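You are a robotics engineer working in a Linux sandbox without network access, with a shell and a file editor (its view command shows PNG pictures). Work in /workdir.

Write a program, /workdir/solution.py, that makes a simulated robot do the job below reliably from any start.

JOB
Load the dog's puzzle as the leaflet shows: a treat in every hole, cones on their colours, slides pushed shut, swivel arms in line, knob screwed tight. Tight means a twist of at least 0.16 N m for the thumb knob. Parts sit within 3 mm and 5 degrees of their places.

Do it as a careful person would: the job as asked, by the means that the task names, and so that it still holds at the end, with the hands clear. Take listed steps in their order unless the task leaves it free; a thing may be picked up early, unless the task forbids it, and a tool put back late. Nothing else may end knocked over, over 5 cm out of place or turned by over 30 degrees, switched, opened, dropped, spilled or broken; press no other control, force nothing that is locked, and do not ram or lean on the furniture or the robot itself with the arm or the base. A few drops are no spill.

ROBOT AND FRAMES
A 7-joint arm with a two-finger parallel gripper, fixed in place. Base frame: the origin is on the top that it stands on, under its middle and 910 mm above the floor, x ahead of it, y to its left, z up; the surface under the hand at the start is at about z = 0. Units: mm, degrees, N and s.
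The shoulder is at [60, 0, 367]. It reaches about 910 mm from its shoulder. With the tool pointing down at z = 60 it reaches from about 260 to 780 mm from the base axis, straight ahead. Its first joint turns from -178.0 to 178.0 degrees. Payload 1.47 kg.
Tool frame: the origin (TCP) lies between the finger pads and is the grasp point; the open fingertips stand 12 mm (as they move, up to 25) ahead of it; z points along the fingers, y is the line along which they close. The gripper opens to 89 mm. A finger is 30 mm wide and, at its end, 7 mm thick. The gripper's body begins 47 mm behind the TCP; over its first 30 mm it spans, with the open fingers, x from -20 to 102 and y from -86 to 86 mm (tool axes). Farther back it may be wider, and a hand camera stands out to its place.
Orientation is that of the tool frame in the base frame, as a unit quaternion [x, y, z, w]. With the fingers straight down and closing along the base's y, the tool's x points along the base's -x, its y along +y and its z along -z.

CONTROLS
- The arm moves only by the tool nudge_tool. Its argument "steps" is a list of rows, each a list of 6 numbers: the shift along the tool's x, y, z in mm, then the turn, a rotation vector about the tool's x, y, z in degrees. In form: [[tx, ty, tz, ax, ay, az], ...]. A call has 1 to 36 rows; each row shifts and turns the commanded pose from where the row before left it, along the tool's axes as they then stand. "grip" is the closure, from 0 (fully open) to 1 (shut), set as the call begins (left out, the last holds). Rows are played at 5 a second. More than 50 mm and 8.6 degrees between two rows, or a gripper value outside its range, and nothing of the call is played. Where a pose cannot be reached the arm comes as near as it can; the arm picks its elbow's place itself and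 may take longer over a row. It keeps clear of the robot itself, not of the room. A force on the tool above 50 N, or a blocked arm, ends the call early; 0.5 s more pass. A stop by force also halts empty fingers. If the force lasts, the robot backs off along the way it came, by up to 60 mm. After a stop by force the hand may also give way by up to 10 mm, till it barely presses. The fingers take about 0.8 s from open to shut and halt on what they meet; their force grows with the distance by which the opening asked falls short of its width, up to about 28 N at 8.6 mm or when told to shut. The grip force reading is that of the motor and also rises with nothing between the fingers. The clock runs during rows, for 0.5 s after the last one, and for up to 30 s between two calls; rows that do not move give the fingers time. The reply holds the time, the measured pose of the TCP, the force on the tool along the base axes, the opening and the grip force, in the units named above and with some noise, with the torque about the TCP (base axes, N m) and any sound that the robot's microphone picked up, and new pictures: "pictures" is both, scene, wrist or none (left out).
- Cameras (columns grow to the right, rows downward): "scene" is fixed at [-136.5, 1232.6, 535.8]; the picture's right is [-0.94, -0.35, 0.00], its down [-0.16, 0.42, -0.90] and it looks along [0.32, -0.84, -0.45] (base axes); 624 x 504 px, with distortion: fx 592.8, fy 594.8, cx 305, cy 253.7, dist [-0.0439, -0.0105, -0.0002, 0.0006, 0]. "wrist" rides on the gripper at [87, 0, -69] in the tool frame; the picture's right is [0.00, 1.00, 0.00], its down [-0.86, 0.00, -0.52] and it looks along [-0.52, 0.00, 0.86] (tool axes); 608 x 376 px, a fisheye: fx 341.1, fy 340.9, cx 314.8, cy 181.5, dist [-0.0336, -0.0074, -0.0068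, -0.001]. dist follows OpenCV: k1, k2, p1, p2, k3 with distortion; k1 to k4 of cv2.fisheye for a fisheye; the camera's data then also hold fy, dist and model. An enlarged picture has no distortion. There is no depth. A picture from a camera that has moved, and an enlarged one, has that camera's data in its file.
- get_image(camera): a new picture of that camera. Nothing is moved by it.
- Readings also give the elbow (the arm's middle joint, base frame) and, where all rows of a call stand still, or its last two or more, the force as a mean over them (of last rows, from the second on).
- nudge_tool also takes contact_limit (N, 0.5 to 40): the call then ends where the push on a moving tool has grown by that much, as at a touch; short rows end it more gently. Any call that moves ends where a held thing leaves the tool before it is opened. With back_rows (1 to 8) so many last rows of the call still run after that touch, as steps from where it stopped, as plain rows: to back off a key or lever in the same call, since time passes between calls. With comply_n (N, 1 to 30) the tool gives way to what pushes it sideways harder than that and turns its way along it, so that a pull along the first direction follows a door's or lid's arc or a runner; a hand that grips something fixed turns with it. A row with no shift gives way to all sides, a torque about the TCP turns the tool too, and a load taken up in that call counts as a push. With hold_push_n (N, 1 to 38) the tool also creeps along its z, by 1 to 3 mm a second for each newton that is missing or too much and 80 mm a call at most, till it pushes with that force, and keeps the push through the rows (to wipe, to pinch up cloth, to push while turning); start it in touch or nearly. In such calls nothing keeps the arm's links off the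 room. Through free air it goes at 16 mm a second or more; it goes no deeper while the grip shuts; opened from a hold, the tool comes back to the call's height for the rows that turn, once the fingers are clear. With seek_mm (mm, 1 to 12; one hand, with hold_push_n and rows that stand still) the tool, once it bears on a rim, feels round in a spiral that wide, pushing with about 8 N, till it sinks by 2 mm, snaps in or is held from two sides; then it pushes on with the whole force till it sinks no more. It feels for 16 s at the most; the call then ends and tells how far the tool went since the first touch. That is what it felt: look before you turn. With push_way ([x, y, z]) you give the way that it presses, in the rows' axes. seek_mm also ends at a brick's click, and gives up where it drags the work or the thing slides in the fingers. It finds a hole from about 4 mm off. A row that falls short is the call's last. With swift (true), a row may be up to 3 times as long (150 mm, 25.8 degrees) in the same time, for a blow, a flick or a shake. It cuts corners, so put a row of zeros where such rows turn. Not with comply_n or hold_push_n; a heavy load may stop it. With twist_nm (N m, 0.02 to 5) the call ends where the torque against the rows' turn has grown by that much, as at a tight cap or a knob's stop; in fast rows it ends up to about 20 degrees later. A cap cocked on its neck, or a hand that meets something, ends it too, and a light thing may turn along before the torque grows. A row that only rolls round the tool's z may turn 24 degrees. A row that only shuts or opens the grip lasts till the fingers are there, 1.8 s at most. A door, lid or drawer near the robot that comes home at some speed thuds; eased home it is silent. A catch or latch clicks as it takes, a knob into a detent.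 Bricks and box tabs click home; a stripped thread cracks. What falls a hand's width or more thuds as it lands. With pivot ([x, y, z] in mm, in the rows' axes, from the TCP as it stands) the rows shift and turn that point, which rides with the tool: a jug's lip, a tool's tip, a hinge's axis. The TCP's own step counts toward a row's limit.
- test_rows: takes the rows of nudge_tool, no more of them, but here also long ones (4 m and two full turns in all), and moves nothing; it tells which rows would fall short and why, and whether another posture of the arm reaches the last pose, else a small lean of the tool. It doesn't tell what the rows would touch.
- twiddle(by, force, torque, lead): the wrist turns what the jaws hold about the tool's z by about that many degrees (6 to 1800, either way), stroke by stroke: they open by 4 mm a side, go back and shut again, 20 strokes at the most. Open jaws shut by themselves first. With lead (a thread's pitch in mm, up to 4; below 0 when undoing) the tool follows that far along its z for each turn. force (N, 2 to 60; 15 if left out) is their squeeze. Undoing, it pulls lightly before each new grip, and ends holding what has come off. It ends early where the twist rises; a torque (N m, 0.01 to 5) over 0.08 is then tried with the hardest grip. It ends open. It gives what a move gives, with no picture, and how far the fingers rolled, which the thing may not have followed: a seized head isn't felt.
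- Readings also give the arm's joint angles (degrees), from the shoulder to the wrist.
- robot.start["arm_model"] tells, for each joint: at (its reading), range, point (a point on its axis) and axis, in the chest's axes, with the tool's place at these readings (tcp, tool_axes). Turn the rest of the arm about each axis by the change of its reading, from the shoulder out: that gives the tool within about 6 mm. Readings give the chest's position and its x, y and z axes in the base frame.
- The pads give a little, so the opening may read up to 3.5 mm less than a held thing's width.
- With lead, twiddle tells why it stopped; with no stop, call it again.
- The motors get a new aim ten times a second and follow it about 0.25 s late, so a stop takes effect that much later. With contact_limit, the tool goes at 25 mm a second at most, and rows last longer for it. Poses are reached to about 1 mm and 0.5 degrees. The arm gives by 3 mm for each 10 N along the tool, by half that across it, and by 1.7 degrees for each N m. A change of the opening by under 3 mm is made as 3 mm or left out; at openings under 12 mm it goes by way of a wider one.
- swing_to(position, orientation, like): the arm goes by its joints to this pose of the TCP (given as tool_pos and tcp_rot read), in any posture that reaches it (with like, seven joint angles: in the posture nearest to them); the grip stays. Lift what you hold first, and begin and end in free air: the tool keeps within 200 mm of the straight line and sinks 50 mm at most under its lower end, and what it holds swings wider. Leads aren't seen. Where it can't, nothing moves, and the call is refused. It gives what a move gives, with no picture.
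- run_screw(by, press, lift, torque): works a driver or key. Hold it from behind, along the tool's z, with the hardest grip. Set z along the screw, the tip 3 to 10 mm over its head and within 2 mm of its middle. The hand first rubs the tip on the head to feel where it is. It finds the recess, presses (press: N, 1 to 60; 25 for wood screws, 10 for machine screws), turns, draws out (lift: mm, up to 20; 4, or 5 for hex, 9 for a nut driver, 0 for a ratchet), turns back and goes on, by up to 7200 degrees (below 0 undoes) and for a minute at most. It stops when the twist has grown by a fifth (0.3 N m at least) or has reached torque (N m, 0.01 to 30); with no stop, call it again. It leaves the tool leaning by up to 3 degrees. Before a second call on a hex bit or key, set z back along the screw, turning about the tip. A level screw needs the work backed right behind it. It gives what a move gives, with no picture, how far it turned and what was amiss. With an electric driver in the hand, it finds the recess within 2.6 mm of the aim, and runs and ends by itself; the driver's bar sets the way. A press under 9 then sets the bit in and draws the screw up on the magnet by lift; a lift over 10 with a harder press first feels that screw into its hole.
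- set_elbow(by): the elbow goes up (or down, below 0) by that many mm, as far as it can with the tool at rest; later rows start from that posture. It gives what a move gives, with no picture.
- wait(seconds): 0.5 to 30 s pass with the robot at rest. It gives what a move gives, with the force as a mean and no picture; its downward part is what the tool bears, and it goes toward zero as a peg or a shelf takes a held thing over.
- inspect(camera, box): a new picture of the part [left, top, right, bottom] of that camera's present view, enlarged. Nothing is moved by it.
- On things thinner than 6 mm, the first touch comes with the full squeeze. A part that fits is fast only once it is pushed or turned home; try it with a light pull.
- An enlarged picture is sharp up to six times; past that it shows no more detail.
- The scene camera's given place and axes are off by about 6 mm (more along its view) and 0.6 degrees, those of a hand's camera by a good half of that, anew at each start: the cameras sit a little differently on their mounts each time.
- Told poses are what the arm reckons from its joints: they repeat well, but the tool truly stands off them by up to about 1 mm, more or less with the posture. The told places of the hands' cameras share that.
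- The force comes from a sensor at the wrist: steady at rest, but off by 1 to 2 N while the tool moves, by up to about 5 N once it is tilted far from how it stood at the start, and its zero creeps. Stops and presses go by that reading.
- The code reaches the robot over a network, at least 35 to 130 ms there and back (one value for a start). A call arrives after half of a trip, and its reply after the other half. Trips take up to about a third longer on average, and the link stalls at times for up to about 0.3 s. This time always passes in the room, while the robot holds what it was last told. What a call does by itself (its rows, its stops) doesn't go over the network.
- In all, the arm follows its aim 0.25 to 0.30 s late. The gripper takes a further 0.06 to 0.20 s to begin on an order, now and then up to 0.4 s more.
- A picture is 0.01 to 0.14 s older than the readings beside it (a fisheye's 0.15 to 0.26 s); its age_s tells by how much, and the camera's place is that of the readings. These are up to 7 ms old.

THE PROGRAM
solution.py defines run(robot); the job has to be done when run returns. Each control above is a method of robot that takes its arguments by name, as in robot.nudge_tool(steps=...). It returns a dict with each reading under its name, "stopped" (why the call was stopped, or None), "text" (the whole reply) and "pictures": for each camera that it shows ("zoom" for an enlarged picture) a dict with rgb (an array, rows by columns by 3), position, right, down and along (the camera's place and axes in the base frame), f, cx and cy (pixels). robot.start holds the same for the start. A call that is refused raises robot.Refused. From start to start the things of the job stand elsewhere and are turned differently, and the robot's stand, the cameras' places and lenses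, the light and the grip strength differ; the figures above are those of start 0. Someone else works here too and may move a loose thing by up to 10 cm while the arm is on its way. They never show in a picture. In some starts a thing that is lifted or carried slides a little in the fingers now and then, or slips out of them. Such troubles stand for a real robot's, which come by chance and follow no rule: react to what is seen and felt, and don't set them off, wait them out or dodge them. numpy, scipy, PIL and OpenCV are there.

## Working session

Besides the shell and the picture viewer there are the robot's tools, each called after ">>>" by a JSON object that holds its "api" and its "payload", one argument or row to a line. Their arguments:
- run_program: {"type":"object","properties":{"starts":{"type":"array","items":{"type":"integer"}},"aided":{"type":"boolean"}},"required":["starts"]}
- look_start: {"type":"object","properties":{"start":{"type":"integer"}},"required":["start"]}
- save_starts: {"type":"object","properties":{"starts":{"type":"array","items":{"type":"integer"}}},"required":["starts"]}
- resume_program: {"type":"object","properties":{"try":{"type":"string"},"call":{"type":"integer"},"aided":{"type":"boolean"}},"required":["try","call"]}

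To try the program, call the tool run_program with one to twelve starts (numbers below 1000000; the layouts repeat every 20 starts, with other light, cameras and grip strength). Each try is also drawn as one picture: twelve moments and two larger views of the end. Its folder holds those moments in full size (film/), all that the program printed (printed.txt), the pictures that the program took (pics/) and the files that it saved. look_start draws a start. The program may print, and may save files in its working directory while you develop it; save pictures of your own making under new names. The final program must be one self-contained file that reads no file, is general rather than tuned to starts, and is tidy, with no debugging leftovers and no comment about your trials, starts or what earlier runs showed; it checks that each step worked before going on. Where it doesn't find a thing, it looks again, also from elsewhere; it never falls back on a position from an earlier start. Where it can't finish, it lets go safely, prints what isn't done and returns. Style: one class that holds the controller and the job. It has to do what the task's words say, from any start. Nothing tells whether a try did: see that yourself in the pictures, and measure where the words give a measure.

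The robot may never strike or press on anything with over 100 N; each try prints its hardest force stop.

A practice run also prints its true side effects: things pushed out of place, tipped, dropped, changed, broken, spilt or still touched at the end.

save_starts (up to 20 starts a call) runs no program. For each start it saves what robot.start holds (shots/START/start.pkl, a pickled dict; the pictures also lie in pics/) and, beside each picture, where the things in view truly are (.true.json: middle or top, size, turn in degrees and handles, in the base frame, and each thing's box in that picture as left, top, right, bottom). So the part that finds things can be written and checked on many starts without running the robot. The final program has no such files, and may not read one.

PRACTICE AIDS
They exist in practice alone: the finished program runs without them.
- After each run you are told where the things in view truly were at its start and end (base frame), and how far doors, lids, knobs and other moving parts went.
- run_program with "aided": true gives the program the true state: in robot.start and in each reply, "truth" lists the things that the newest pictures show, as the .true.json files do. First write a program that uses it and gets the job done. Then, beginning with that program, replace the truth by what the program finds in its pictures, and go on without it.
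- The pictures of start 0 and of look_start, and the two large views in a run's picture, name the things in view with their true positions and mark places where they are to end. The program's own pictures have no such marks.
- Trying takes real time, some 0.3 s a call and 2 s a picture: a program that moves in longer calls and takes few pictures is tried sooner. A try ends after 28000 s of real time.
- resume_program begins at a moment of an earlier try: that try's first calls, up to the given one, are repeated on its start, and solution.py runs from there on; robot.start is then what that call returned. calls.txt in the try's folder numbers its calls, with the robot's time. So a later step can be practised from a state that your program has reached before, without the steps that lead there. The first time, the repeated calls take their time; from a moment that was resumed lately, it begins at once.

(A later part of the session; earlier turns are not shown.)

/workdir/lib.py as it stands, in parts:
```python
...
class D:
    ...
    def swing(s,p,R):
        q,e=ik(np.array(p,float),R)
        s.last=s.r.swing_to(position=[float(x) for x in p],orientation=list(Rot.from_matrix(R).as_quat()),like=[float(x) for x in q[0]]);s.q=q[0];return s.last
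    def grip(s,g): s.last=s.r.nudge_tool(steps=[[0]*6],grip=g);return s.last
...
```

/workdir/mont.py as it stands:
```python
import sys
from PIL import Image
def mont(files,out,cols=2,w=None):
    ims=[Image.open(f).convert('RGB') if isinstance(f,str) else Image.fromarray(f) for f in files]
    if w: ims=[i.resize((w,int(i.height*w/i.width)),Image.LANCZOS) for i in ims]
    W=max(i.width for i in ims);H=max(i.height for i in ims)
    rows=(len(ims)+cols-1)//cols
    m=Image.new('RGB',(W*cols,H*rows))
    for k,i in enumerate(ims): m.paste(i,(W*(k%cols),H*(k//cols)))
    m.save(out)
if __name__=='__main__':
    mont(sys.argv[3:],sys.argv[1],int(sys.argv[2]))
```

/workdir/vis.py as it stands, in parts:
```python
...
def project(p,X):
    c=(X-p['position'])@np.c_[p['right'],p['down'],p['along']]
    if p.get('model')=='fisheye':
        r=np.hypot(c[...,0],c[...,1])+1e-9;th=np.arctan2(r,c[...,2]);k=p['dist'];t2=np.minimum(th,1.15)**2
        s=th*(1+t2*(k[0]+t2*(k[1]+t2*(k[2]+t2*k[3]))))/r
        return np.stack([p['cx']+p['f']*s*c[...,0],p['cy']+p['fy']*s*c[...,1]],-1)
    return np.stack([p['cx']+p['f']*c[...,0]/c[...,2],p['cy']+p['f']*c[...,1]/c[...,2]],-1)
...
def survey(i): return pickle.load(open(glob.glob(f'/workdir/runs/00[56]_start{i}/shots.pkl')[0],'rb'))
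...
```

View /workdir/pics/a.png

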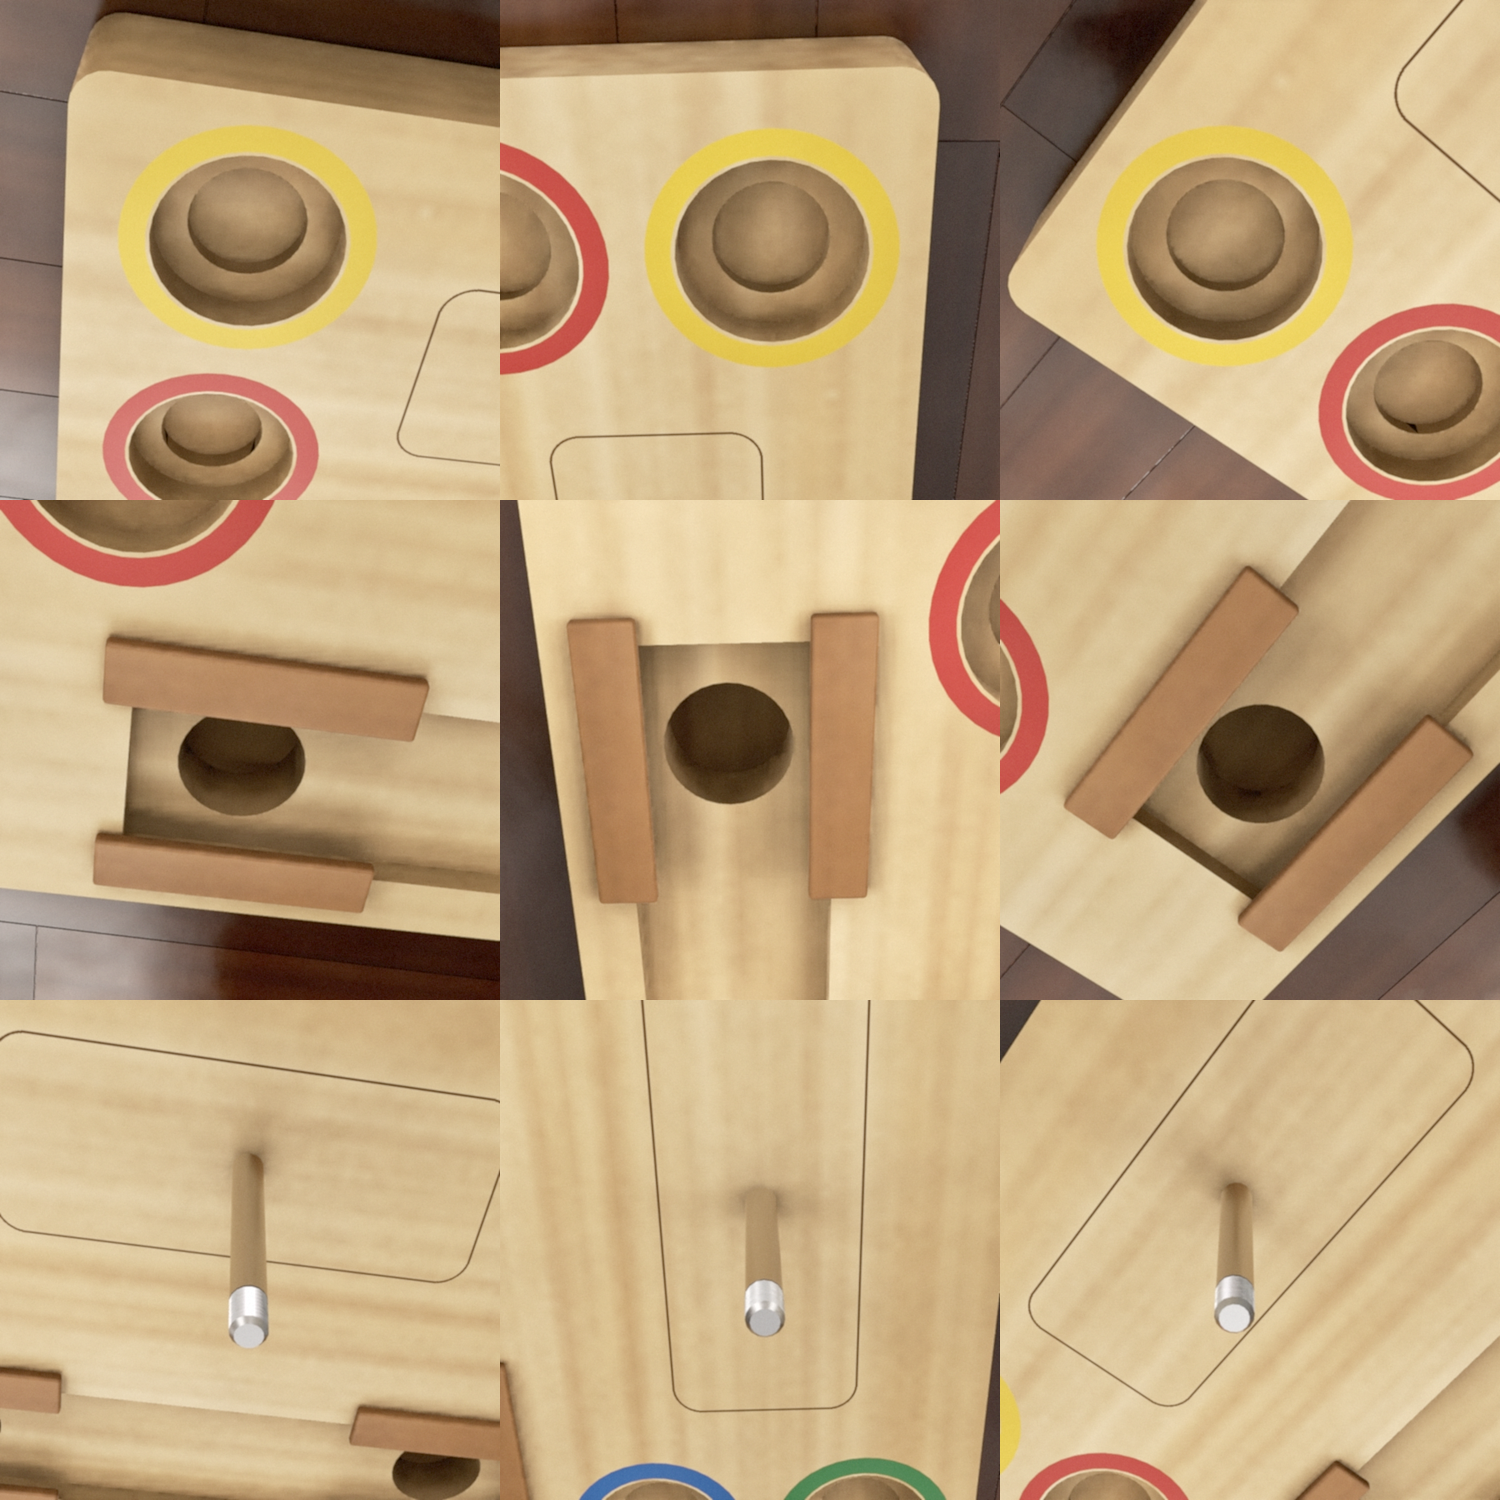

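View /workdir/pics/b.png

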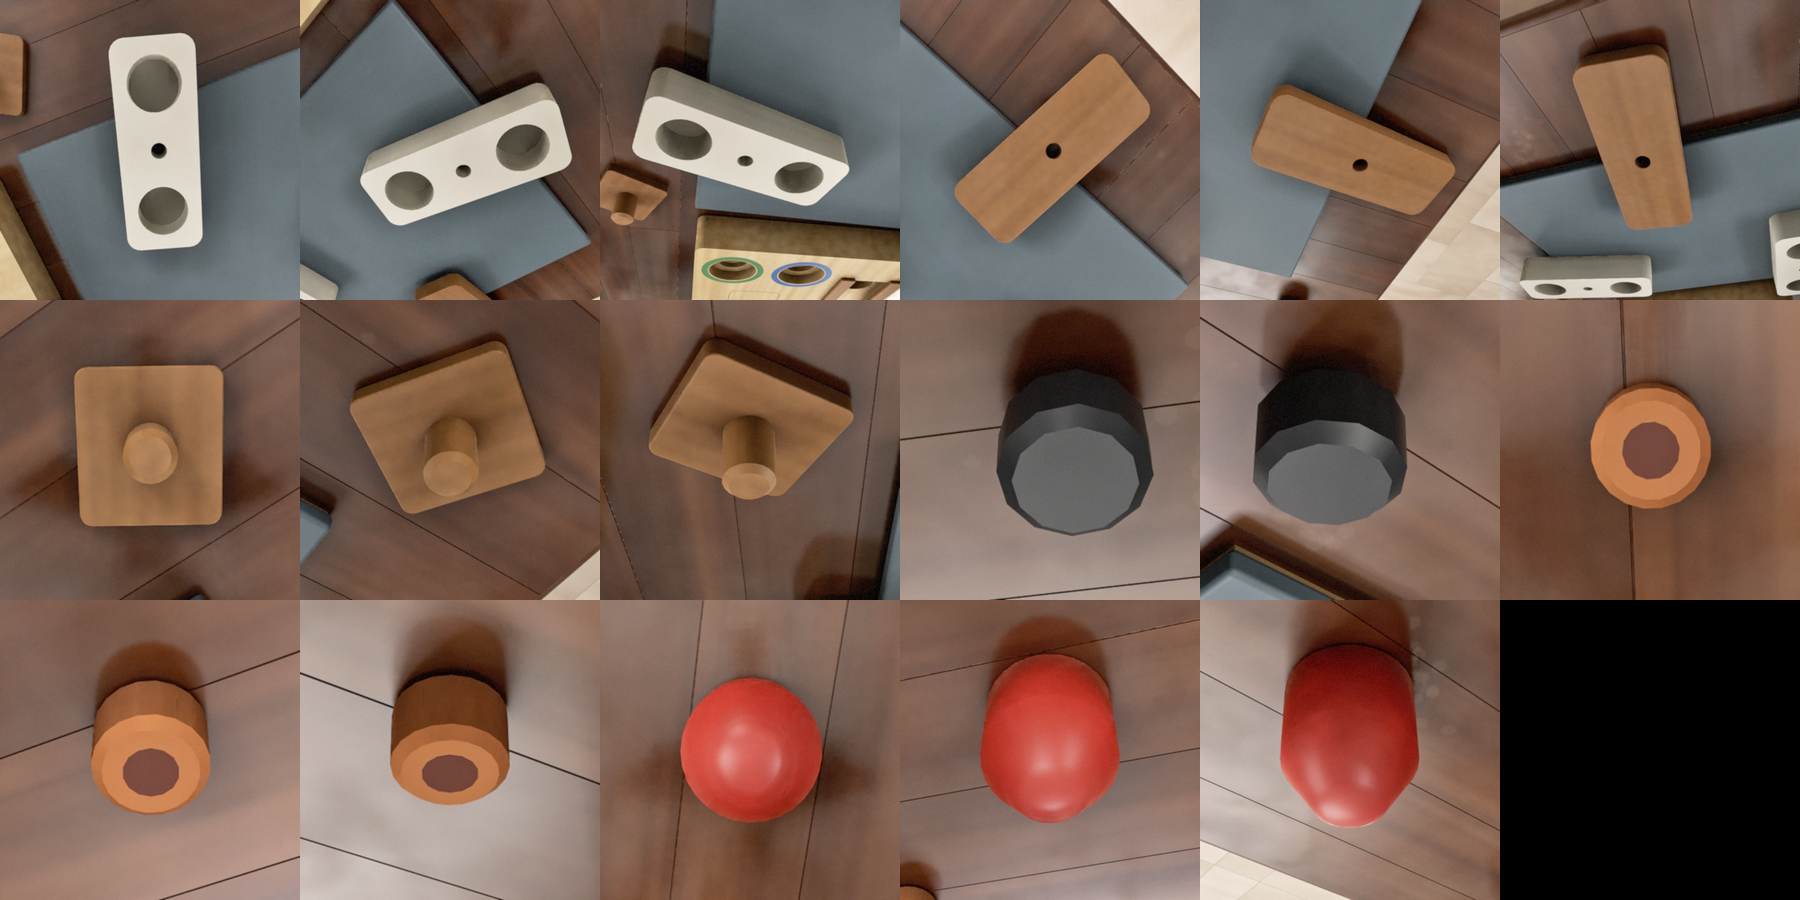

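View /workdir/pics/c.png

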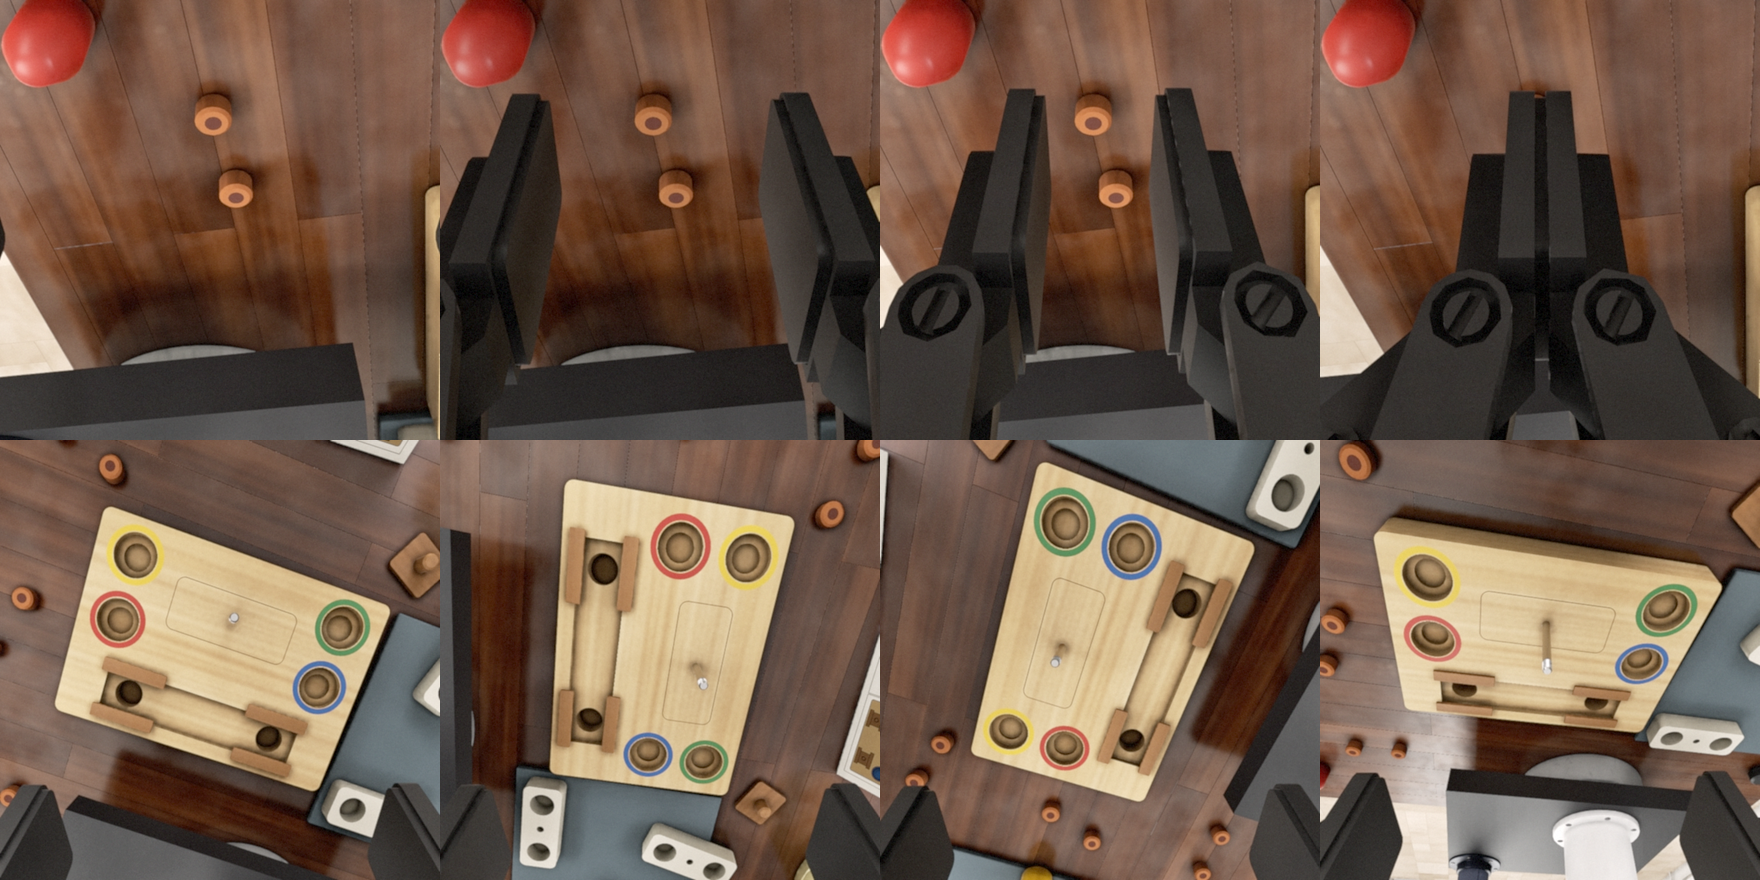

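```bash
cd /workdir; cat > meas.py <<'E'
import numpy as np, cv2, pickle
from scipy.spatial.transform import Rotation as Rot
from scipy.optimize import least_squares
from mont import mont
np.set_printoptions(precision=2,suppress=True,linewidth=170)
def cam(s,he):
    p,R=s['tool'];A=np.c_[s['right'],s['down'],s['along']]
    return s['position']+R@he[:3],R@Rot.from_rotvec(np.radians(he[3:])).as_matrix()@R.T@A
def proj(s,he,X):
    c,A=cam(s,he);x=(X-c)@A;return np.c_[s['cx']+s['f']*x[:,0]/x[:,2],s['cy']+s['f']*x[:,1]/x[:,2]]
def ray(s,he,uv):
    c,A=cam(s,he);d=A@np.array([(uv[0]-s['cx'])/s['f'],(uv[1]-s['cy'])/s['f'],1]);return c,d/np.linalg.norm(d)
def circ(c,r,z,n=40):
    a=np.arange(n)*2*np.pi/n;return np.c_[c[0]+r*np.cos(a),c[1]+r*np.sin(a),np.full(n,z)],np.c_[-np.sin(a),np.cos(a),0*a]
def seg(a,b,n=12):
    a,b=np.array(a,float),np.array(b,float);t=np.linspace(.1,.9,n)[:,None];return a+t*(b-a),np.tile((b-a)/np.linalg.norm(b-a),(n,1))
def rect(c,w,h,z,n=12):
    P=[(c[0]+i*w/2,c[1]+j*h/2,z) for i,j in[(-1,-1),(1,-1),(1,1),(-1,1)]];return cat([seg(P[i],P[(i+1)%4],n) for i in range(4)])
def cat(L): return np.vstack([l[0] for l in L]),np.vstack([l[1] for l in L])
def edges(s,uv,n,rng):
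    if 'sm' not in s: s['sm']=cv2.GaussianBlur(np.sqrt(s['rgb'].astype(np.float32)),(0,0),1)
    t=np.arange(-rng-1,rng+1.01,.5);P=(uv[:,None]+t[None,:,None]*n[:,None]).astype(np.float32)
    v=cv2.remap(s['sm'],P,None,cv2.INTER_CUBIC,borderMode=cv2.BORDER_REPLICATE);g=np.linalg.norm(v[:,2:]-v[:,:-2],axis=2);t=t[1:-1]
    k=np.clip(np.argmax(g*np.exp(-(t/rng)**2),1),1,len(t)-2);i=np.arange(len(k));a,b,c=g[i,k-1],g[i,k],g[i,k+1]
    off=t[k]+.25*np.clip((a-c)/np.minimum(a-2*b+c,-1e-6),-2,2)
    return uv+off[:,None]*n,(b>.08)&(uv>3).all(1)&(uv[:,0]<s['rgb'].shape[1]-4)&(uv[:,1]<s['rgb'].shape[0]-4)
def fit(S,model,g,he,freehe=False,rngs=(4,2,1,.7,.5),out=None,fix=()):
    keys=[k for k in g if k not in fix];g=dict(g)
    def world(g,s):
        R=Rot.from_euler('ZYX',[g['yaw'],g.get('ry',0),g.get('rx',0)],degrees=True).as_matrix();o=np.array([g['x'],g['y'],g.get('z',0)])
        X,T=model(g,R.T@(s['position']-o));return X@R.T+o,T@R.T
    for rng in rngs:
        E=[]
        for s in S:
            X,T=world(g,s);uv=proj(s,he,X);t=proj(s,he,X+.1*T)-uv;n=np.c_[t[:,1],-t[:,0]]/np.linalg.norm(t,axis=1)[:,None]
            sc=s['f']/np.linalg.norm(X.mean(0)-s['position']);E.append((*edges(s,uv,n,max(2,rng*sc)),n,sc))
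        def res(v):
            gg={**g,**dict(zip(keys,v))};h=v[-6:] if freehe else he
            return np.concatenate([(((proj(s,h,world(gg,s)[0])-e)*n).sum(1)*ok)/sc for s,(e,ok,n,sc) in zip(S,E)])
        r=least_squares(res,[g[k] for k in keys]+(list(he) if freehe else []),loss='cauchy',f_scale=rng/3,diff_step=None,max_nfev=15)
        g.update(zip(keys,r.x));he=r.x[-6:] if freehe else he
    print({k:round(float(v),2) for k,v in g.items()},he,'med',np.median(abs(r.fun[r.fun!=0])).round(3))
    if out:
        ims=[]
        for s in S:
            im=(255*(s['rgb']/255.)**.7).astype(np.uint8)
            for u in proj(s,he,world(g,s)[0]): cv2.circle(im,(int(u[0]*8),int(u[1]*8)),10,(0,255,0),-1,cv2.LINE_AA,3)
            ims.append(im)
        mont(ims,out,3,450)
    return g,he
def ortho(s,he,o,R,w,h,z,res):
    u,v=np.meshgrid(np.arange(-w/2,w/2,res),np.arange(h/2,-h/2,-res));X=np.c_[u.ravel(),v.ravel(),np.full(u.size,z)]@R.T+o
    return cv2.remap(s['rgb'],proj(s,he,X).reshape(*u.shape,2).astype(np.float32),None,cv2.INTER_LINEAR)
E
cat > m1.py <<'E'
from meas import *
S=pickle.load(open('runs/007_start6/shots.pkl','rb'))
B=[s for s in S if s['tag'] in('base','det')]
def m(g,c): return cat([circ((i*g['a'],b),g['r'],g['h']) for i in(-1,1) for b in(g['b1'],g['b2'])])
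g,he=fit(B,m,dict(x=313,y=128,yaw=-89,a=110,b1=70,b2=5,r=28.5,h=30),np.zeros(6),True,(6,4,3,2,1,.7,.5),fix=('b1',))
def m2(g,c): return cat([m(g,c),rect((0,g['oy']),g['W'],g['H'],g['h']),rect((0,g['py']),g['pw'],g['ph'],g['h'])])
g,he=fit(B,m2,dict(g,oy=0,W=300,H=210,py=40,pw=127,ph=53),he,True,(2,1,.7,.5),fix=('oy',))
pickle.dump((g,he),open('he6.pkl','wb'))
def m3(g,c): return cat([circ((-g['a'],g['b1']),g['r1'],g['h'])]+[circ((-g['a'],g['b1']),g['r2'],g['h2'])])
fit(B[7:10],m3,dict(g,r1=22,r2=14,h2=18),he,False,(2,1,.5,.4),fix=list(g),out='pics/a.png')
def m4(g,c): return cat([circ((i*g['sx'],g['sy']),g['sr'],g['sz']) for i in(-1,1)]+[seg((-40,g['sy']+i*g['cw']/2,g['h']),(40,g['sy']+i*g['cw']/2,g['h'])) for i in(-1,1)]+[seg((i*g['ce'],-80,g['h']),(i*g['ce'],-50,g['h'])) for i in(-1,1)]+[rect((i*g['lx'],g['sy']+j*g['ly']),g['lw'],g['lh'],g['lz']) for i in(-1,1) for j in(-1,1)])
fit(B[:7]+B[10:13],m4,dict(g,sx=80,sy=-65,sr=14.5,sz=g['h']-8,cw=47,ce=106,lx=79,ly=25,lw=66,lh=14,lz=g['h']+4),he,False,(2,1.5,1,.5,.4),fix=list(g))
def m5(g,c): return circ((g['px'],g['pY']),g['pr'],g['pz'])
fit(B[13:16],m5,dict(g,px=0,pY=40,pr=3,pz=104),he,False,(1,1,.5,.3),fix=list(g))
E
python3 m1.py
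```

```text
{'x': 312.57, 'y': 128.51, 'yaw': -89.62, 'a': 107.08, 'b1': 70.0, 'b2': 5.3, 'r': 24.72, 'h': 32.75} [-3.6  -0.43  5.61 -0.51  0.07  0.4 ] med 0.517
{'x': 313.23, 'y': 128.35, 'yaw': -88.84, 'a': 106.51, 'b1': 69.36, 'b2': 5.28, 'r': 24.64, 'h': 33.93, 'oy': 0.0, 'W': 301.91, 'H': 211.8, 'py': 39.22, 'pw': 125.45, 'ph': 53.48} [-4.88 -0.49  5.35 -0.42  0.23  0.14] med 0.339
{'x': 313.23, 'y': 128.35, 'yaw': -88.84, 'a': 106.51, 'b1': 69.36, 'b2': 5.28, 'r': 24.64, 'h': 33.93, 'oy': 0.0, 'W': 301.91, 'H': 211.8, 'py': 39.22, 'pw': 125.45, 'ph': 53.48, 'r1': 20.64, 'r2': 14.46, 'h2': 16.92} [-4.88 -0.49  5.35 -0.42  0.23  0.14] med 0.189
{'x': 313.23, 'y': 128.35, 'yaw': -88.84, 'a': 106.51, 'b1': 69.36, 'b2': 5.28, 'r': 24.64, 'h': 33.93, 'oy': 0.0, 'W': 301.91, 'H': 211.8, 'py': 39.22, 'pw': 125.45, 'ph': 53.48, 'sx': 80.32, 'sy': -66.13, 'sr': 14.24, 'sz': 25.77, 'cw': 46.81, 'ce': 105.72, 'lx': 78.49, 'ly': 26.07, 'lw': 67.62, 'lh': 16.43, 'lz': 36.92} [-4.88 -0.49  5.35 -0.42  0.23  0.14] med 0.275
{'x': 313.23, 'y': 128.35, 'yaw': -88.84, 'a': 106.51, 'b1': 69.36, 'b2': 5.28, 'r': 24.64, 'h': 33.93, 'oy': 0.0, 'W': 301.91, 'H': 211.8, 'py': 39.22, 'pw': 125.45, 'ph': 53.48, 'px': 0.09, 'pY': 39.69, 'pr': 3.02, 'pz': 104.65} [-4.88 -0.49  5.35 -0.42  0.23  0.14] med 0.057
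```

```bash
cd /workdir; cat > m1.py <<'E'
from meas import *
S=pickle.load(open('runs/007_start6/shots.pkl','rb'))
B=[s for s in S if s['tag'] in('base','det')]
def m0(g,c): return cat([rect((0,0),300,210,g['h'],30),circ((0,40),3,104.5)])
g,he=fit(B,m0,dict(x=313,y=128,yaw=-89,h=34),np.array([-4,0,5,0,0,0.]),True,(3,2,1,.7,.5))
def m(g,c): return cat([circ((i*g['a'],b),r,g['h']) for i in(-1,1) for b in(g['b1'],g['b2']) for r in (g['r'],)])
g,he=fit(B,m,dict(g,a=110,b1=70,b2=5,r=28.3),he,False,(1.5,1,.7,.5),fix=list(g))
def m2(g,c): return cat([m(g,c),rect((0,0),g['W'],g['H'],g['h'],30),circ((0,g['pY']),g['pr'],g['pz'])])
g,he=fit(B,m2,dict(g,W=300,H=210,pY=40,pr=3,pz=104.5),he,True,(1,.7,.5,.4),out='pics/b.png')
pickle.dump((g,he),open('he6.pkl','wb'))
def F(S,m,add,r,out=None):
    gg,_=fit(S,m,dict(g,**add),he,False,r,fix=list(g),out=out);print('   >>',{k:round(float(gg[k]),2) for k in add})
def m3(g,c): return cat([circ((-g['a'],g['b1']),g['r1'],g['h'])]+[circ((-g['a'],g['b1']),g['r2'],g['h2'])])
F(B[7:10],m3,dict(r1=22,r2=14.3,h2=20),(.6,.5,.4))
def m4(g,c): return cat([circ((i*g['sx'],g['sy']),g['sr'],g['sz']) for i in(-1,1)]+[seg((-40,g['sy']+i*g['cw']/2,g['h']),(40,g['sy']+i*g['cw']/2,g['h'])) for i in(-1,1)]+[seg((i*g['ce'],-80,g['h']),(i*g['ce'],-50,g['h'])) for i in(-1,1)]+[rect((i*g['lx'],g['sy']+j*g['ly']),g['lw'],g['lh'],g['lz']) for i in(-1,1) for j in(-1,1)])
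F(B[:7]+B[10:13],m4,dict(sx=80,sy=-65,sr=14.5,sz=g['h']-8,cw=47,ce=106,lx=79,ly=25,lw=66,lh=14,lz=g['h']+4),(1.5,1,.5,.4))
R=Rot.from_euler('z',g['yaw'],degrees=True).as_matrix();o=np.array([g['x'],g['y'],0])
# depth sweep of floor edges
ims=[]
for s,c in [(B[7],(-110,70)),(B[10],(-80,-65)),(B[11],(-80,-65))]:
    im=(255*(s['rgb']/255.)**.6).astype(np.uint8)
    for z in range(0,36,4):
        X=circ(c,14.3,z,72)[0]@R.T+o
        for u in proj(s,he,X): cv2.circle(im,(int(u[0]*8),int(u[1]*8)),6,(0,255,0) if z%8 else (0,0,255),-1,cv2.LINE_AA,3)
    u=proj(s,he,np.array([[*c,18]])@R.T+o)[0].astype(int)
    ims.append(cv2.resize(im[u[1]-150:u[1]+150,u[0]-120:u[0]+120],None,fx=2,fy=2))
mont(ims,'pics/a.png',3)
E
python3 m1.py | cut -c1-330 | grep -v "^{.*'r1'" | grep -v "^{.*'sx'"
```

```text
{'x': 313.1, 'y': 128.28, 'yaw': -88.65, 'h': 34.39} [-5.7  -0.86  7.23 -0.41  0.21 -0.04] med 0.197
{'x': 313.1, 'y': 128.28, 'yaw': -88.65, 'h': 34.39, 'a': 109.71, 'b1': 69.96, 'b2': 5.15, 'r': 28.04} [-5.7  -0.86  7.23 -0.41  0.21 -0.04] med 0.179
{'x': 313.17, 'y': 128.34, 'yaw': -88.64, 'h': 34.29, 'a': 109.8, 'b1': 69.94, 'b2': 5.08, 'r': 28.07, 'W': 300.09, 'H': 210.41, 'pY': 39.91, 'pr': 2.79, 'pz': 104.48} [-5.55 -0.64  6.98 -0.39  0.21 -0.02] med 0.158
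   >> {'r1': 21.53, 'r2': 13.99, 'h2': 18.5}
   >> {'sx': 79.94, 'sy': -65.78, 'sr': 14.22, 'sz': 25.92, 'cw': 46.6, 'ce': 105.26, 'lx': 78.32, 'ly': 25.87, 'lw': 67.36, 'lh': 16.15, 'lz': 36.56}
```

View /workdir/pics/a.png

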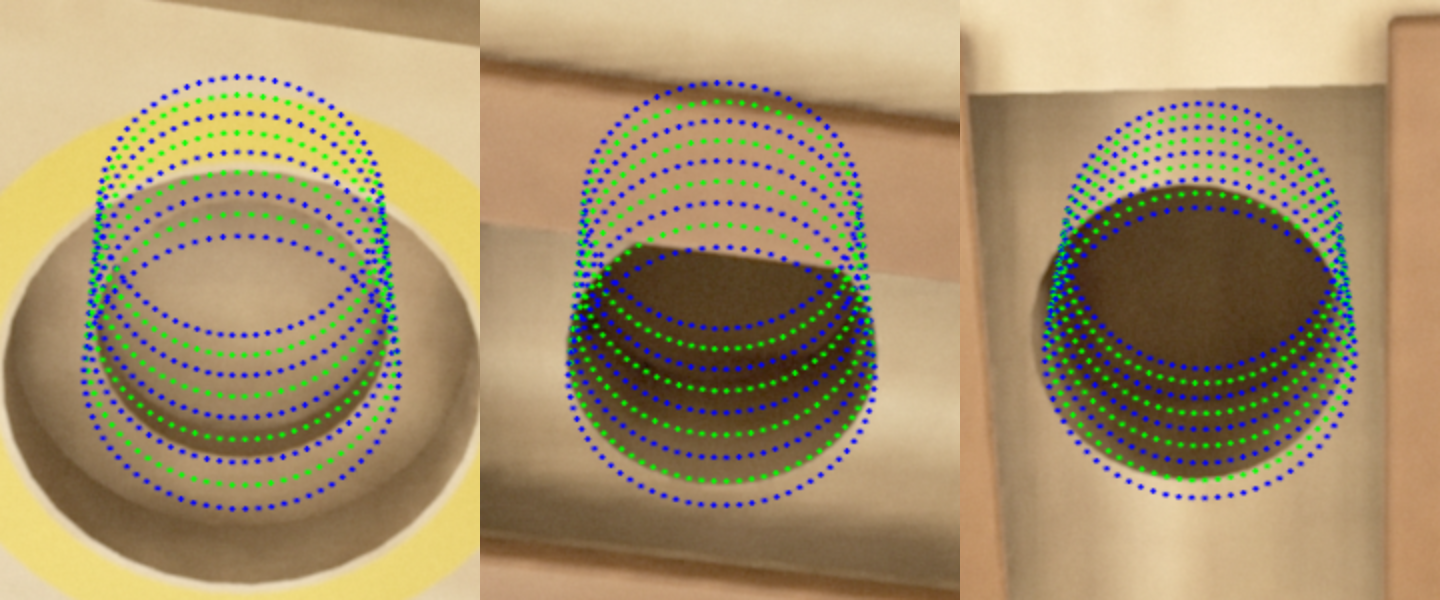

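```bash
cd /workdir; cat > m2.py <<'E'
from meas import *
import io,contextlib
S=pickle.load(open('runs/007_start6/shots.pkl','rb'));g,he=pickle.load(open('he6.pkl','rb'))
B=[s for s in S if s['tag'] in('base','det')]
def F(S,m,add,r,out=None,base=g):
    with contextlib.redirect_stdout(io.StringIO()): gg,_=fit(S,m,dict(base,**add),he,False,r,fix=[k for k in base if k not in add],out=out)
    print('   >>',{k:round(float(gg[k]),2) for k in add});return gg
def half(c,r,z,cam,near):
    a=np.arctan2(cam[1]-c[1],cam[0]-c[0])+(0 if near else np.pi)+np.linspace(-1,1,25)
    return np.c_[c[0]+r*np.cos(a),c[1]+r*np.sin(a),np.full(25,z)],np.c_[-np.sin(a),np.cos(a),0*a]
F(B[7:10],lambda g,c:circ((-110,70),g['r2'],g['h2']),dict(r2=14,h2=23.5),(.6,.5,.4))
F(B[7:10],lambda g,c:circ((-110,70),g['r2'],g['h2']),dict(r2=22,h2=34),(.4,.3,.3))
F(B[7:10],lambda g,c:half((-110,70),14,g['h2'],c,0),dict(h2=18),(.6,.5,.4))
T=lambda t:[s for s in S if s['tag']==t]
def tri(t,uvs):
    A=np.zeros((3,3));b=np.zeros(3)
    for s,uv in zip(T(t),uvs):
        c,d=ray(s,he,np.array(uv)*s['rgb'].shape[1]/300);M=np.eye(3)-np.outer(d,d);A+=M;b+=M@c
    return np.linalg.solve(A,b)
a=tri('arm',[(159,150),(163,171),(145,160)]);l=tri('lid',[(153,150),(160,164),(143,161)]);print(a,l)
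a1=tri('arm',[(154,83),(222,148),(84,139)]);print(a1-a)
ga=F(T('arm'),lambda g,c:cat([rect((0,0),g['L'],g['W'],0),circ((0,0),g['r0'],0),circ((g['d'],0),g['r'],0),circ((-g['d'],0),g['r'],0)]),dict(x=a[0],y=a[1],z=a[2],yaw=np.degrees(np.arctan2(*(a1-a)[1::-1])),rx=0,ry=0,L=120,W=46,r0=4.5,d=36,r=15),(3,2,1,.5,.3),base={})
gl=F(T('lid'),lambda g,c:cat([rect((0,0),g['L'],g['W'],0),circ((0,0),g['r0'],0)]),dict(x=l[0],y=l[1],z=l[2],yaw=-94,rx=0,ry=8,L=120,W=46,r0=4.5),(5,4,3,2,1,.5,.3),base={})
gs=F(T('slide'),lambda g,c:cat([rect((0,0),g['L'],g['W'],g['h'],8),circ((0,0),g['r'],g['t'])]),dict(x=476,y=-272,yaw=148,L=50,W=46,h=7,r=7,t=28),(1.5,1,.5,.3),base={})
k=tri('knob',[(176,180),(130,184)]);print(k)
gk=F(T('knob'),lambda g,c:cat([circ((0,0),g['r'],g['t']),circ((0,0),g['r2'],g['t2'])]),dict(x=k[0],y=k[1],r=12,t=k[2],r2=15,t2=k[2]-3),(1,.7,.5),base={'yaw':0})
gt=F(T('treat'),lambda g,c:cat([circ((0,0),g['r'],g['t']),circ((0,0),g['r1'],g['t']),circ((0,0),g['r2'],g['t2'])]),dict(x=73,y=369,r=5,t=16,r1=9,r2=11,t2=14),(1,.7,.5,.3),base={'yaw':0})
# side-plane rectifications
ims=[]
def side(s,o,u,w,h,z0,res=.15):
    u=np.array(u)/np.linalg.norm(u);R=np.c_[u,[0,0,1],np.cross(u,[0,0,1])];im=(255*(ortho(s,he,np.array([o[0],o[1],z0+h/2]),R,w,h,0,res)/255.)**.6).astype(np.uint8)
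    for z in range(int(z0),int(z0+h),5): cv2.line(im,(0,int((z0+h-z)/res)),(20 if z%10 else 40,int((z0+h-z)/res)),(0,255,0));cv2.putText(im,str(z),(42,int((z0+h-z)/res)+4),0,.4,(0,255,0))
    ims.append(im)
def facing(s,o): d=s['position']-np.array([*o[:2],0]);return [d[1],-d[0],0]
for gg,t,i,W in [(ga,'arm',1,46),(ga,'arm',2,46),(gl,'lid',1,46),(gs,'slide',1,50)]:
    s=T(t)[i];y=np.radians(gg['yaw']+(90 if t=='slide' else 0));u=np.array([np.cos(y),np.sin(y),0]);n=np.array([-u[1],u[0],0]);o=np.array([gg['x'],gg['y'],0]);n*=np.sign(n@(s['position']-o))
    side(s,o+n*W/2,u,65,50,-5)
side(B[13],(g['x']+40,g['y']+1),facing(B[13],(353,129)),65,50,60)
s=T('knob')[1];o=np.array([gk['x'],gk['y'],0]);d=s['position']-o;d[2]=0;side(s,o+15*d/np.linalg.norm(d),facing(s,o),65,50,-5)
mont(ims,'pics/a.png',3)
# cone profile from silhouettes
zs=np.arange(0,56,2.);s=T('cone')[2];m=(s['rgb'][...,0].astype(float)>2.6*s['rgb'][...,1])&(s['rgb'][...,0]>75)
best=np.full(len(zs),99.)
for s in T('cone')[1:]:
    r=s['rgb'].astype(float);m=((r[...,0]>2.5*r[...,1])&(r[...,0]>60)).astype(np.uint8);c=max(cv2.findContours(m,0,1)[0],key=len);m[:]=0;cv2.fillPoly(m,[cv2.convexHull(c)],1)
    for i,z in enumerate(zs):
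        for rr in np.arange(.25,30,.25):
            u=proj(s,he,circ((-2,444),rr,z)[0]).round().astype(int)
            if not m[u[:,1],u[:,0]].all(): best[i]=min(best[i],rr);break
print(list(zip(zs.tolist(),best.tolist())))
E
python3 m2.py
```

```text
   >> {'r2': 13.59, 'h2': 24.19}
   >> {'r2': 21.53, 'h2': 34.15}
   >> {'h2': 18.54}
[ 399.   -126.46   32.66] [ 297.35 -265.13   20.48]
[34.68 -9.5  -0.67]
   >> {'x': 399.0, 'y': -126.25, 'z': 33.11, 'yaw': -15.4, 'rx': -0.06, 'ry': -0.08, 'L': 119.93, 'W': 46.14, 'r0': 4.33, 'd': 35.91, 'r': 14.77}
   >> {'x': 297.21, 'y': -265.14, 'z': 21.38, 'yaw': -96.62, 'rx': -1.18, 'ry': 8.69, 'L': 119.52, 'W': 46.04, 'r0': 4.38}
   >> {'x': 475.79, 'y': -271.81, 'yaw': 147.56, 'L': 49.89, 'W': 45.96, 'h': 7.02, 'r': 7.98, 't': 26.19}
[ 114.51 -272.4    22.72]
   >> {'x': 114.63, 'y': -272.38, 'r': 11.75, 't': 23.38, 'r2': 14.64, 't2': 20.3}
   >> {'x': 73.42, 'y': 369.58, 'r': 5.13, 't': 16.28, 'r1': 8.93, 'r2': 10.94, 't2': 14.22}
[(0.0, 14.25), (2.0, 16.0), (4.0, 17.5), (6.0, 19.25), (8.0, 20.5), (10.0, 20.5), (12.0, 20.5), (14.0, 20.5), (16.0, 20.5), (18.0, 20.5), (20.0, 20.5), (22.0, 20.5), (24.0, 20.5), (26.0, 20.5), (28.0, 20.5), (30.0, 20.0), (32.0, 19.0), (34.0, 18.0), (36.0, 16.75), (38.0, 15.5), (40.0, 13.75), (42.0, 11.5), (44.0, 9.25), (46.0, 7.0), (48.0, 4.75), (50.0, 2.25), (52.0, 0.25), (54.0, 0.25)]
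```

View /workdir/pics/a.png

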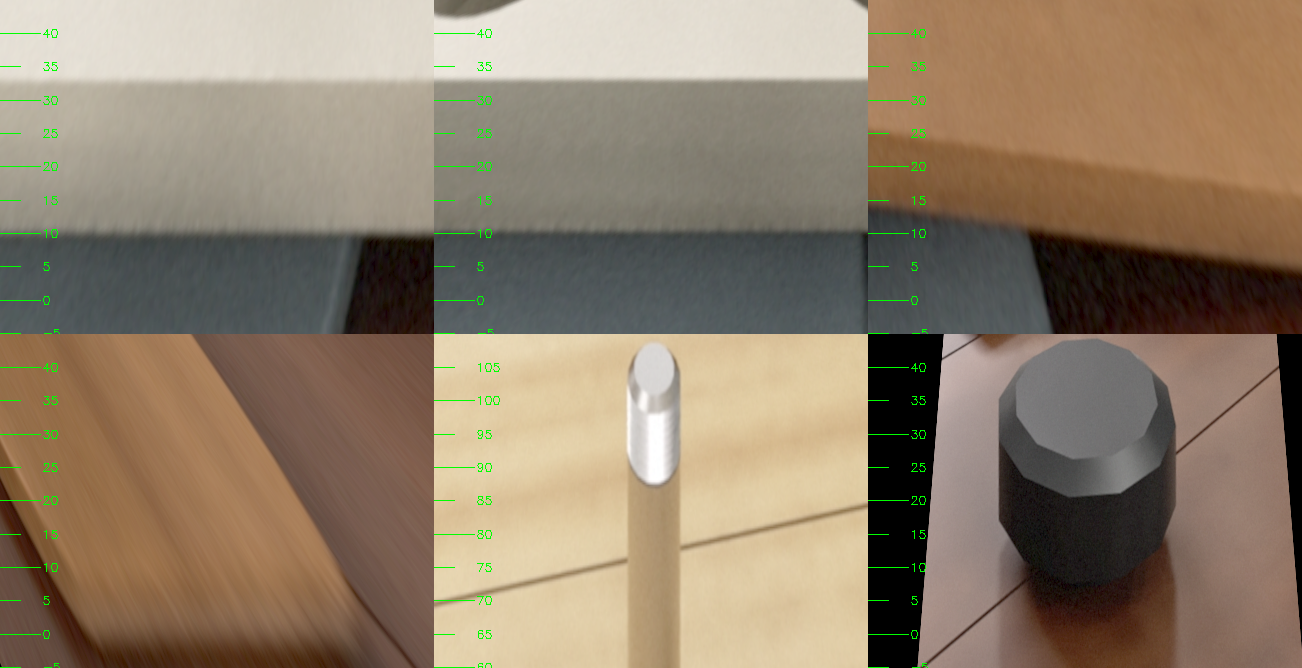

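```bash
cd /workdir
cat > m3.py <<'E'
from meas import *
import meas,vis
g,he=pickle.load(open('he6.pkl','rb'))
def pj(s,he,X):
    c,A=cam(s,he);return vis.project(dict(s,position=c,right=A[:,0],down=A[:,1],along=A[:,2]),X)
meas.proj=pj
S=vis.survey(6)
fit(S[6:9],lambda g,c:cat([rect((0,0),120,46,0),circ((36,0),14.8,0),circ((-36,0),14.8,0)]),dict(x=205,y=-100,z=33,yaw=-90),he,False,(10,8,5,3,2,1),out='pics/a.png')
S=pickle.load(open('runs/007_start6/shots.pkl','rb'))
im=(255*(S[3]['rgb']/255.)**.5).astype(np.uint8);im2=(255*(vis.survey(6)[0]['rgb']/255.)**.5).astype(np.uint8);im3=(255*(vis.survey(6)[-2]['rgb']/255.)**.5).astype(np.uint8)
for I,s in[(im,S[3]),(im2,vis.survey(6)[0]),(im3,vis.survey(6)[-2])]:
  for z in (60,100):
    P=np.array([[120,170,z],[120,-100,z],[-180,-100,z],[-180,170,z]],float)
    for i in range(4):
        for u in pj(s,he,seg(P[i],P[(i+1)%4],30)[0]): cv2.circle(I,(int(u[0]),int(u[1])),1,(0,255,0) if z==100 else (255,0,0),-1)
mont([im,im2,im3,S[-1]['rgb'][60:400,100:520]],'pics/a.png',2)
E
python3 m3.py
```

```text
{'x': 204.66, 'y': -108.25, 'z': 30.41, 'yaw': -88.47} [-5.55 -0.64  6.98 -0.39  0.21 -0.02] med 1.347
```

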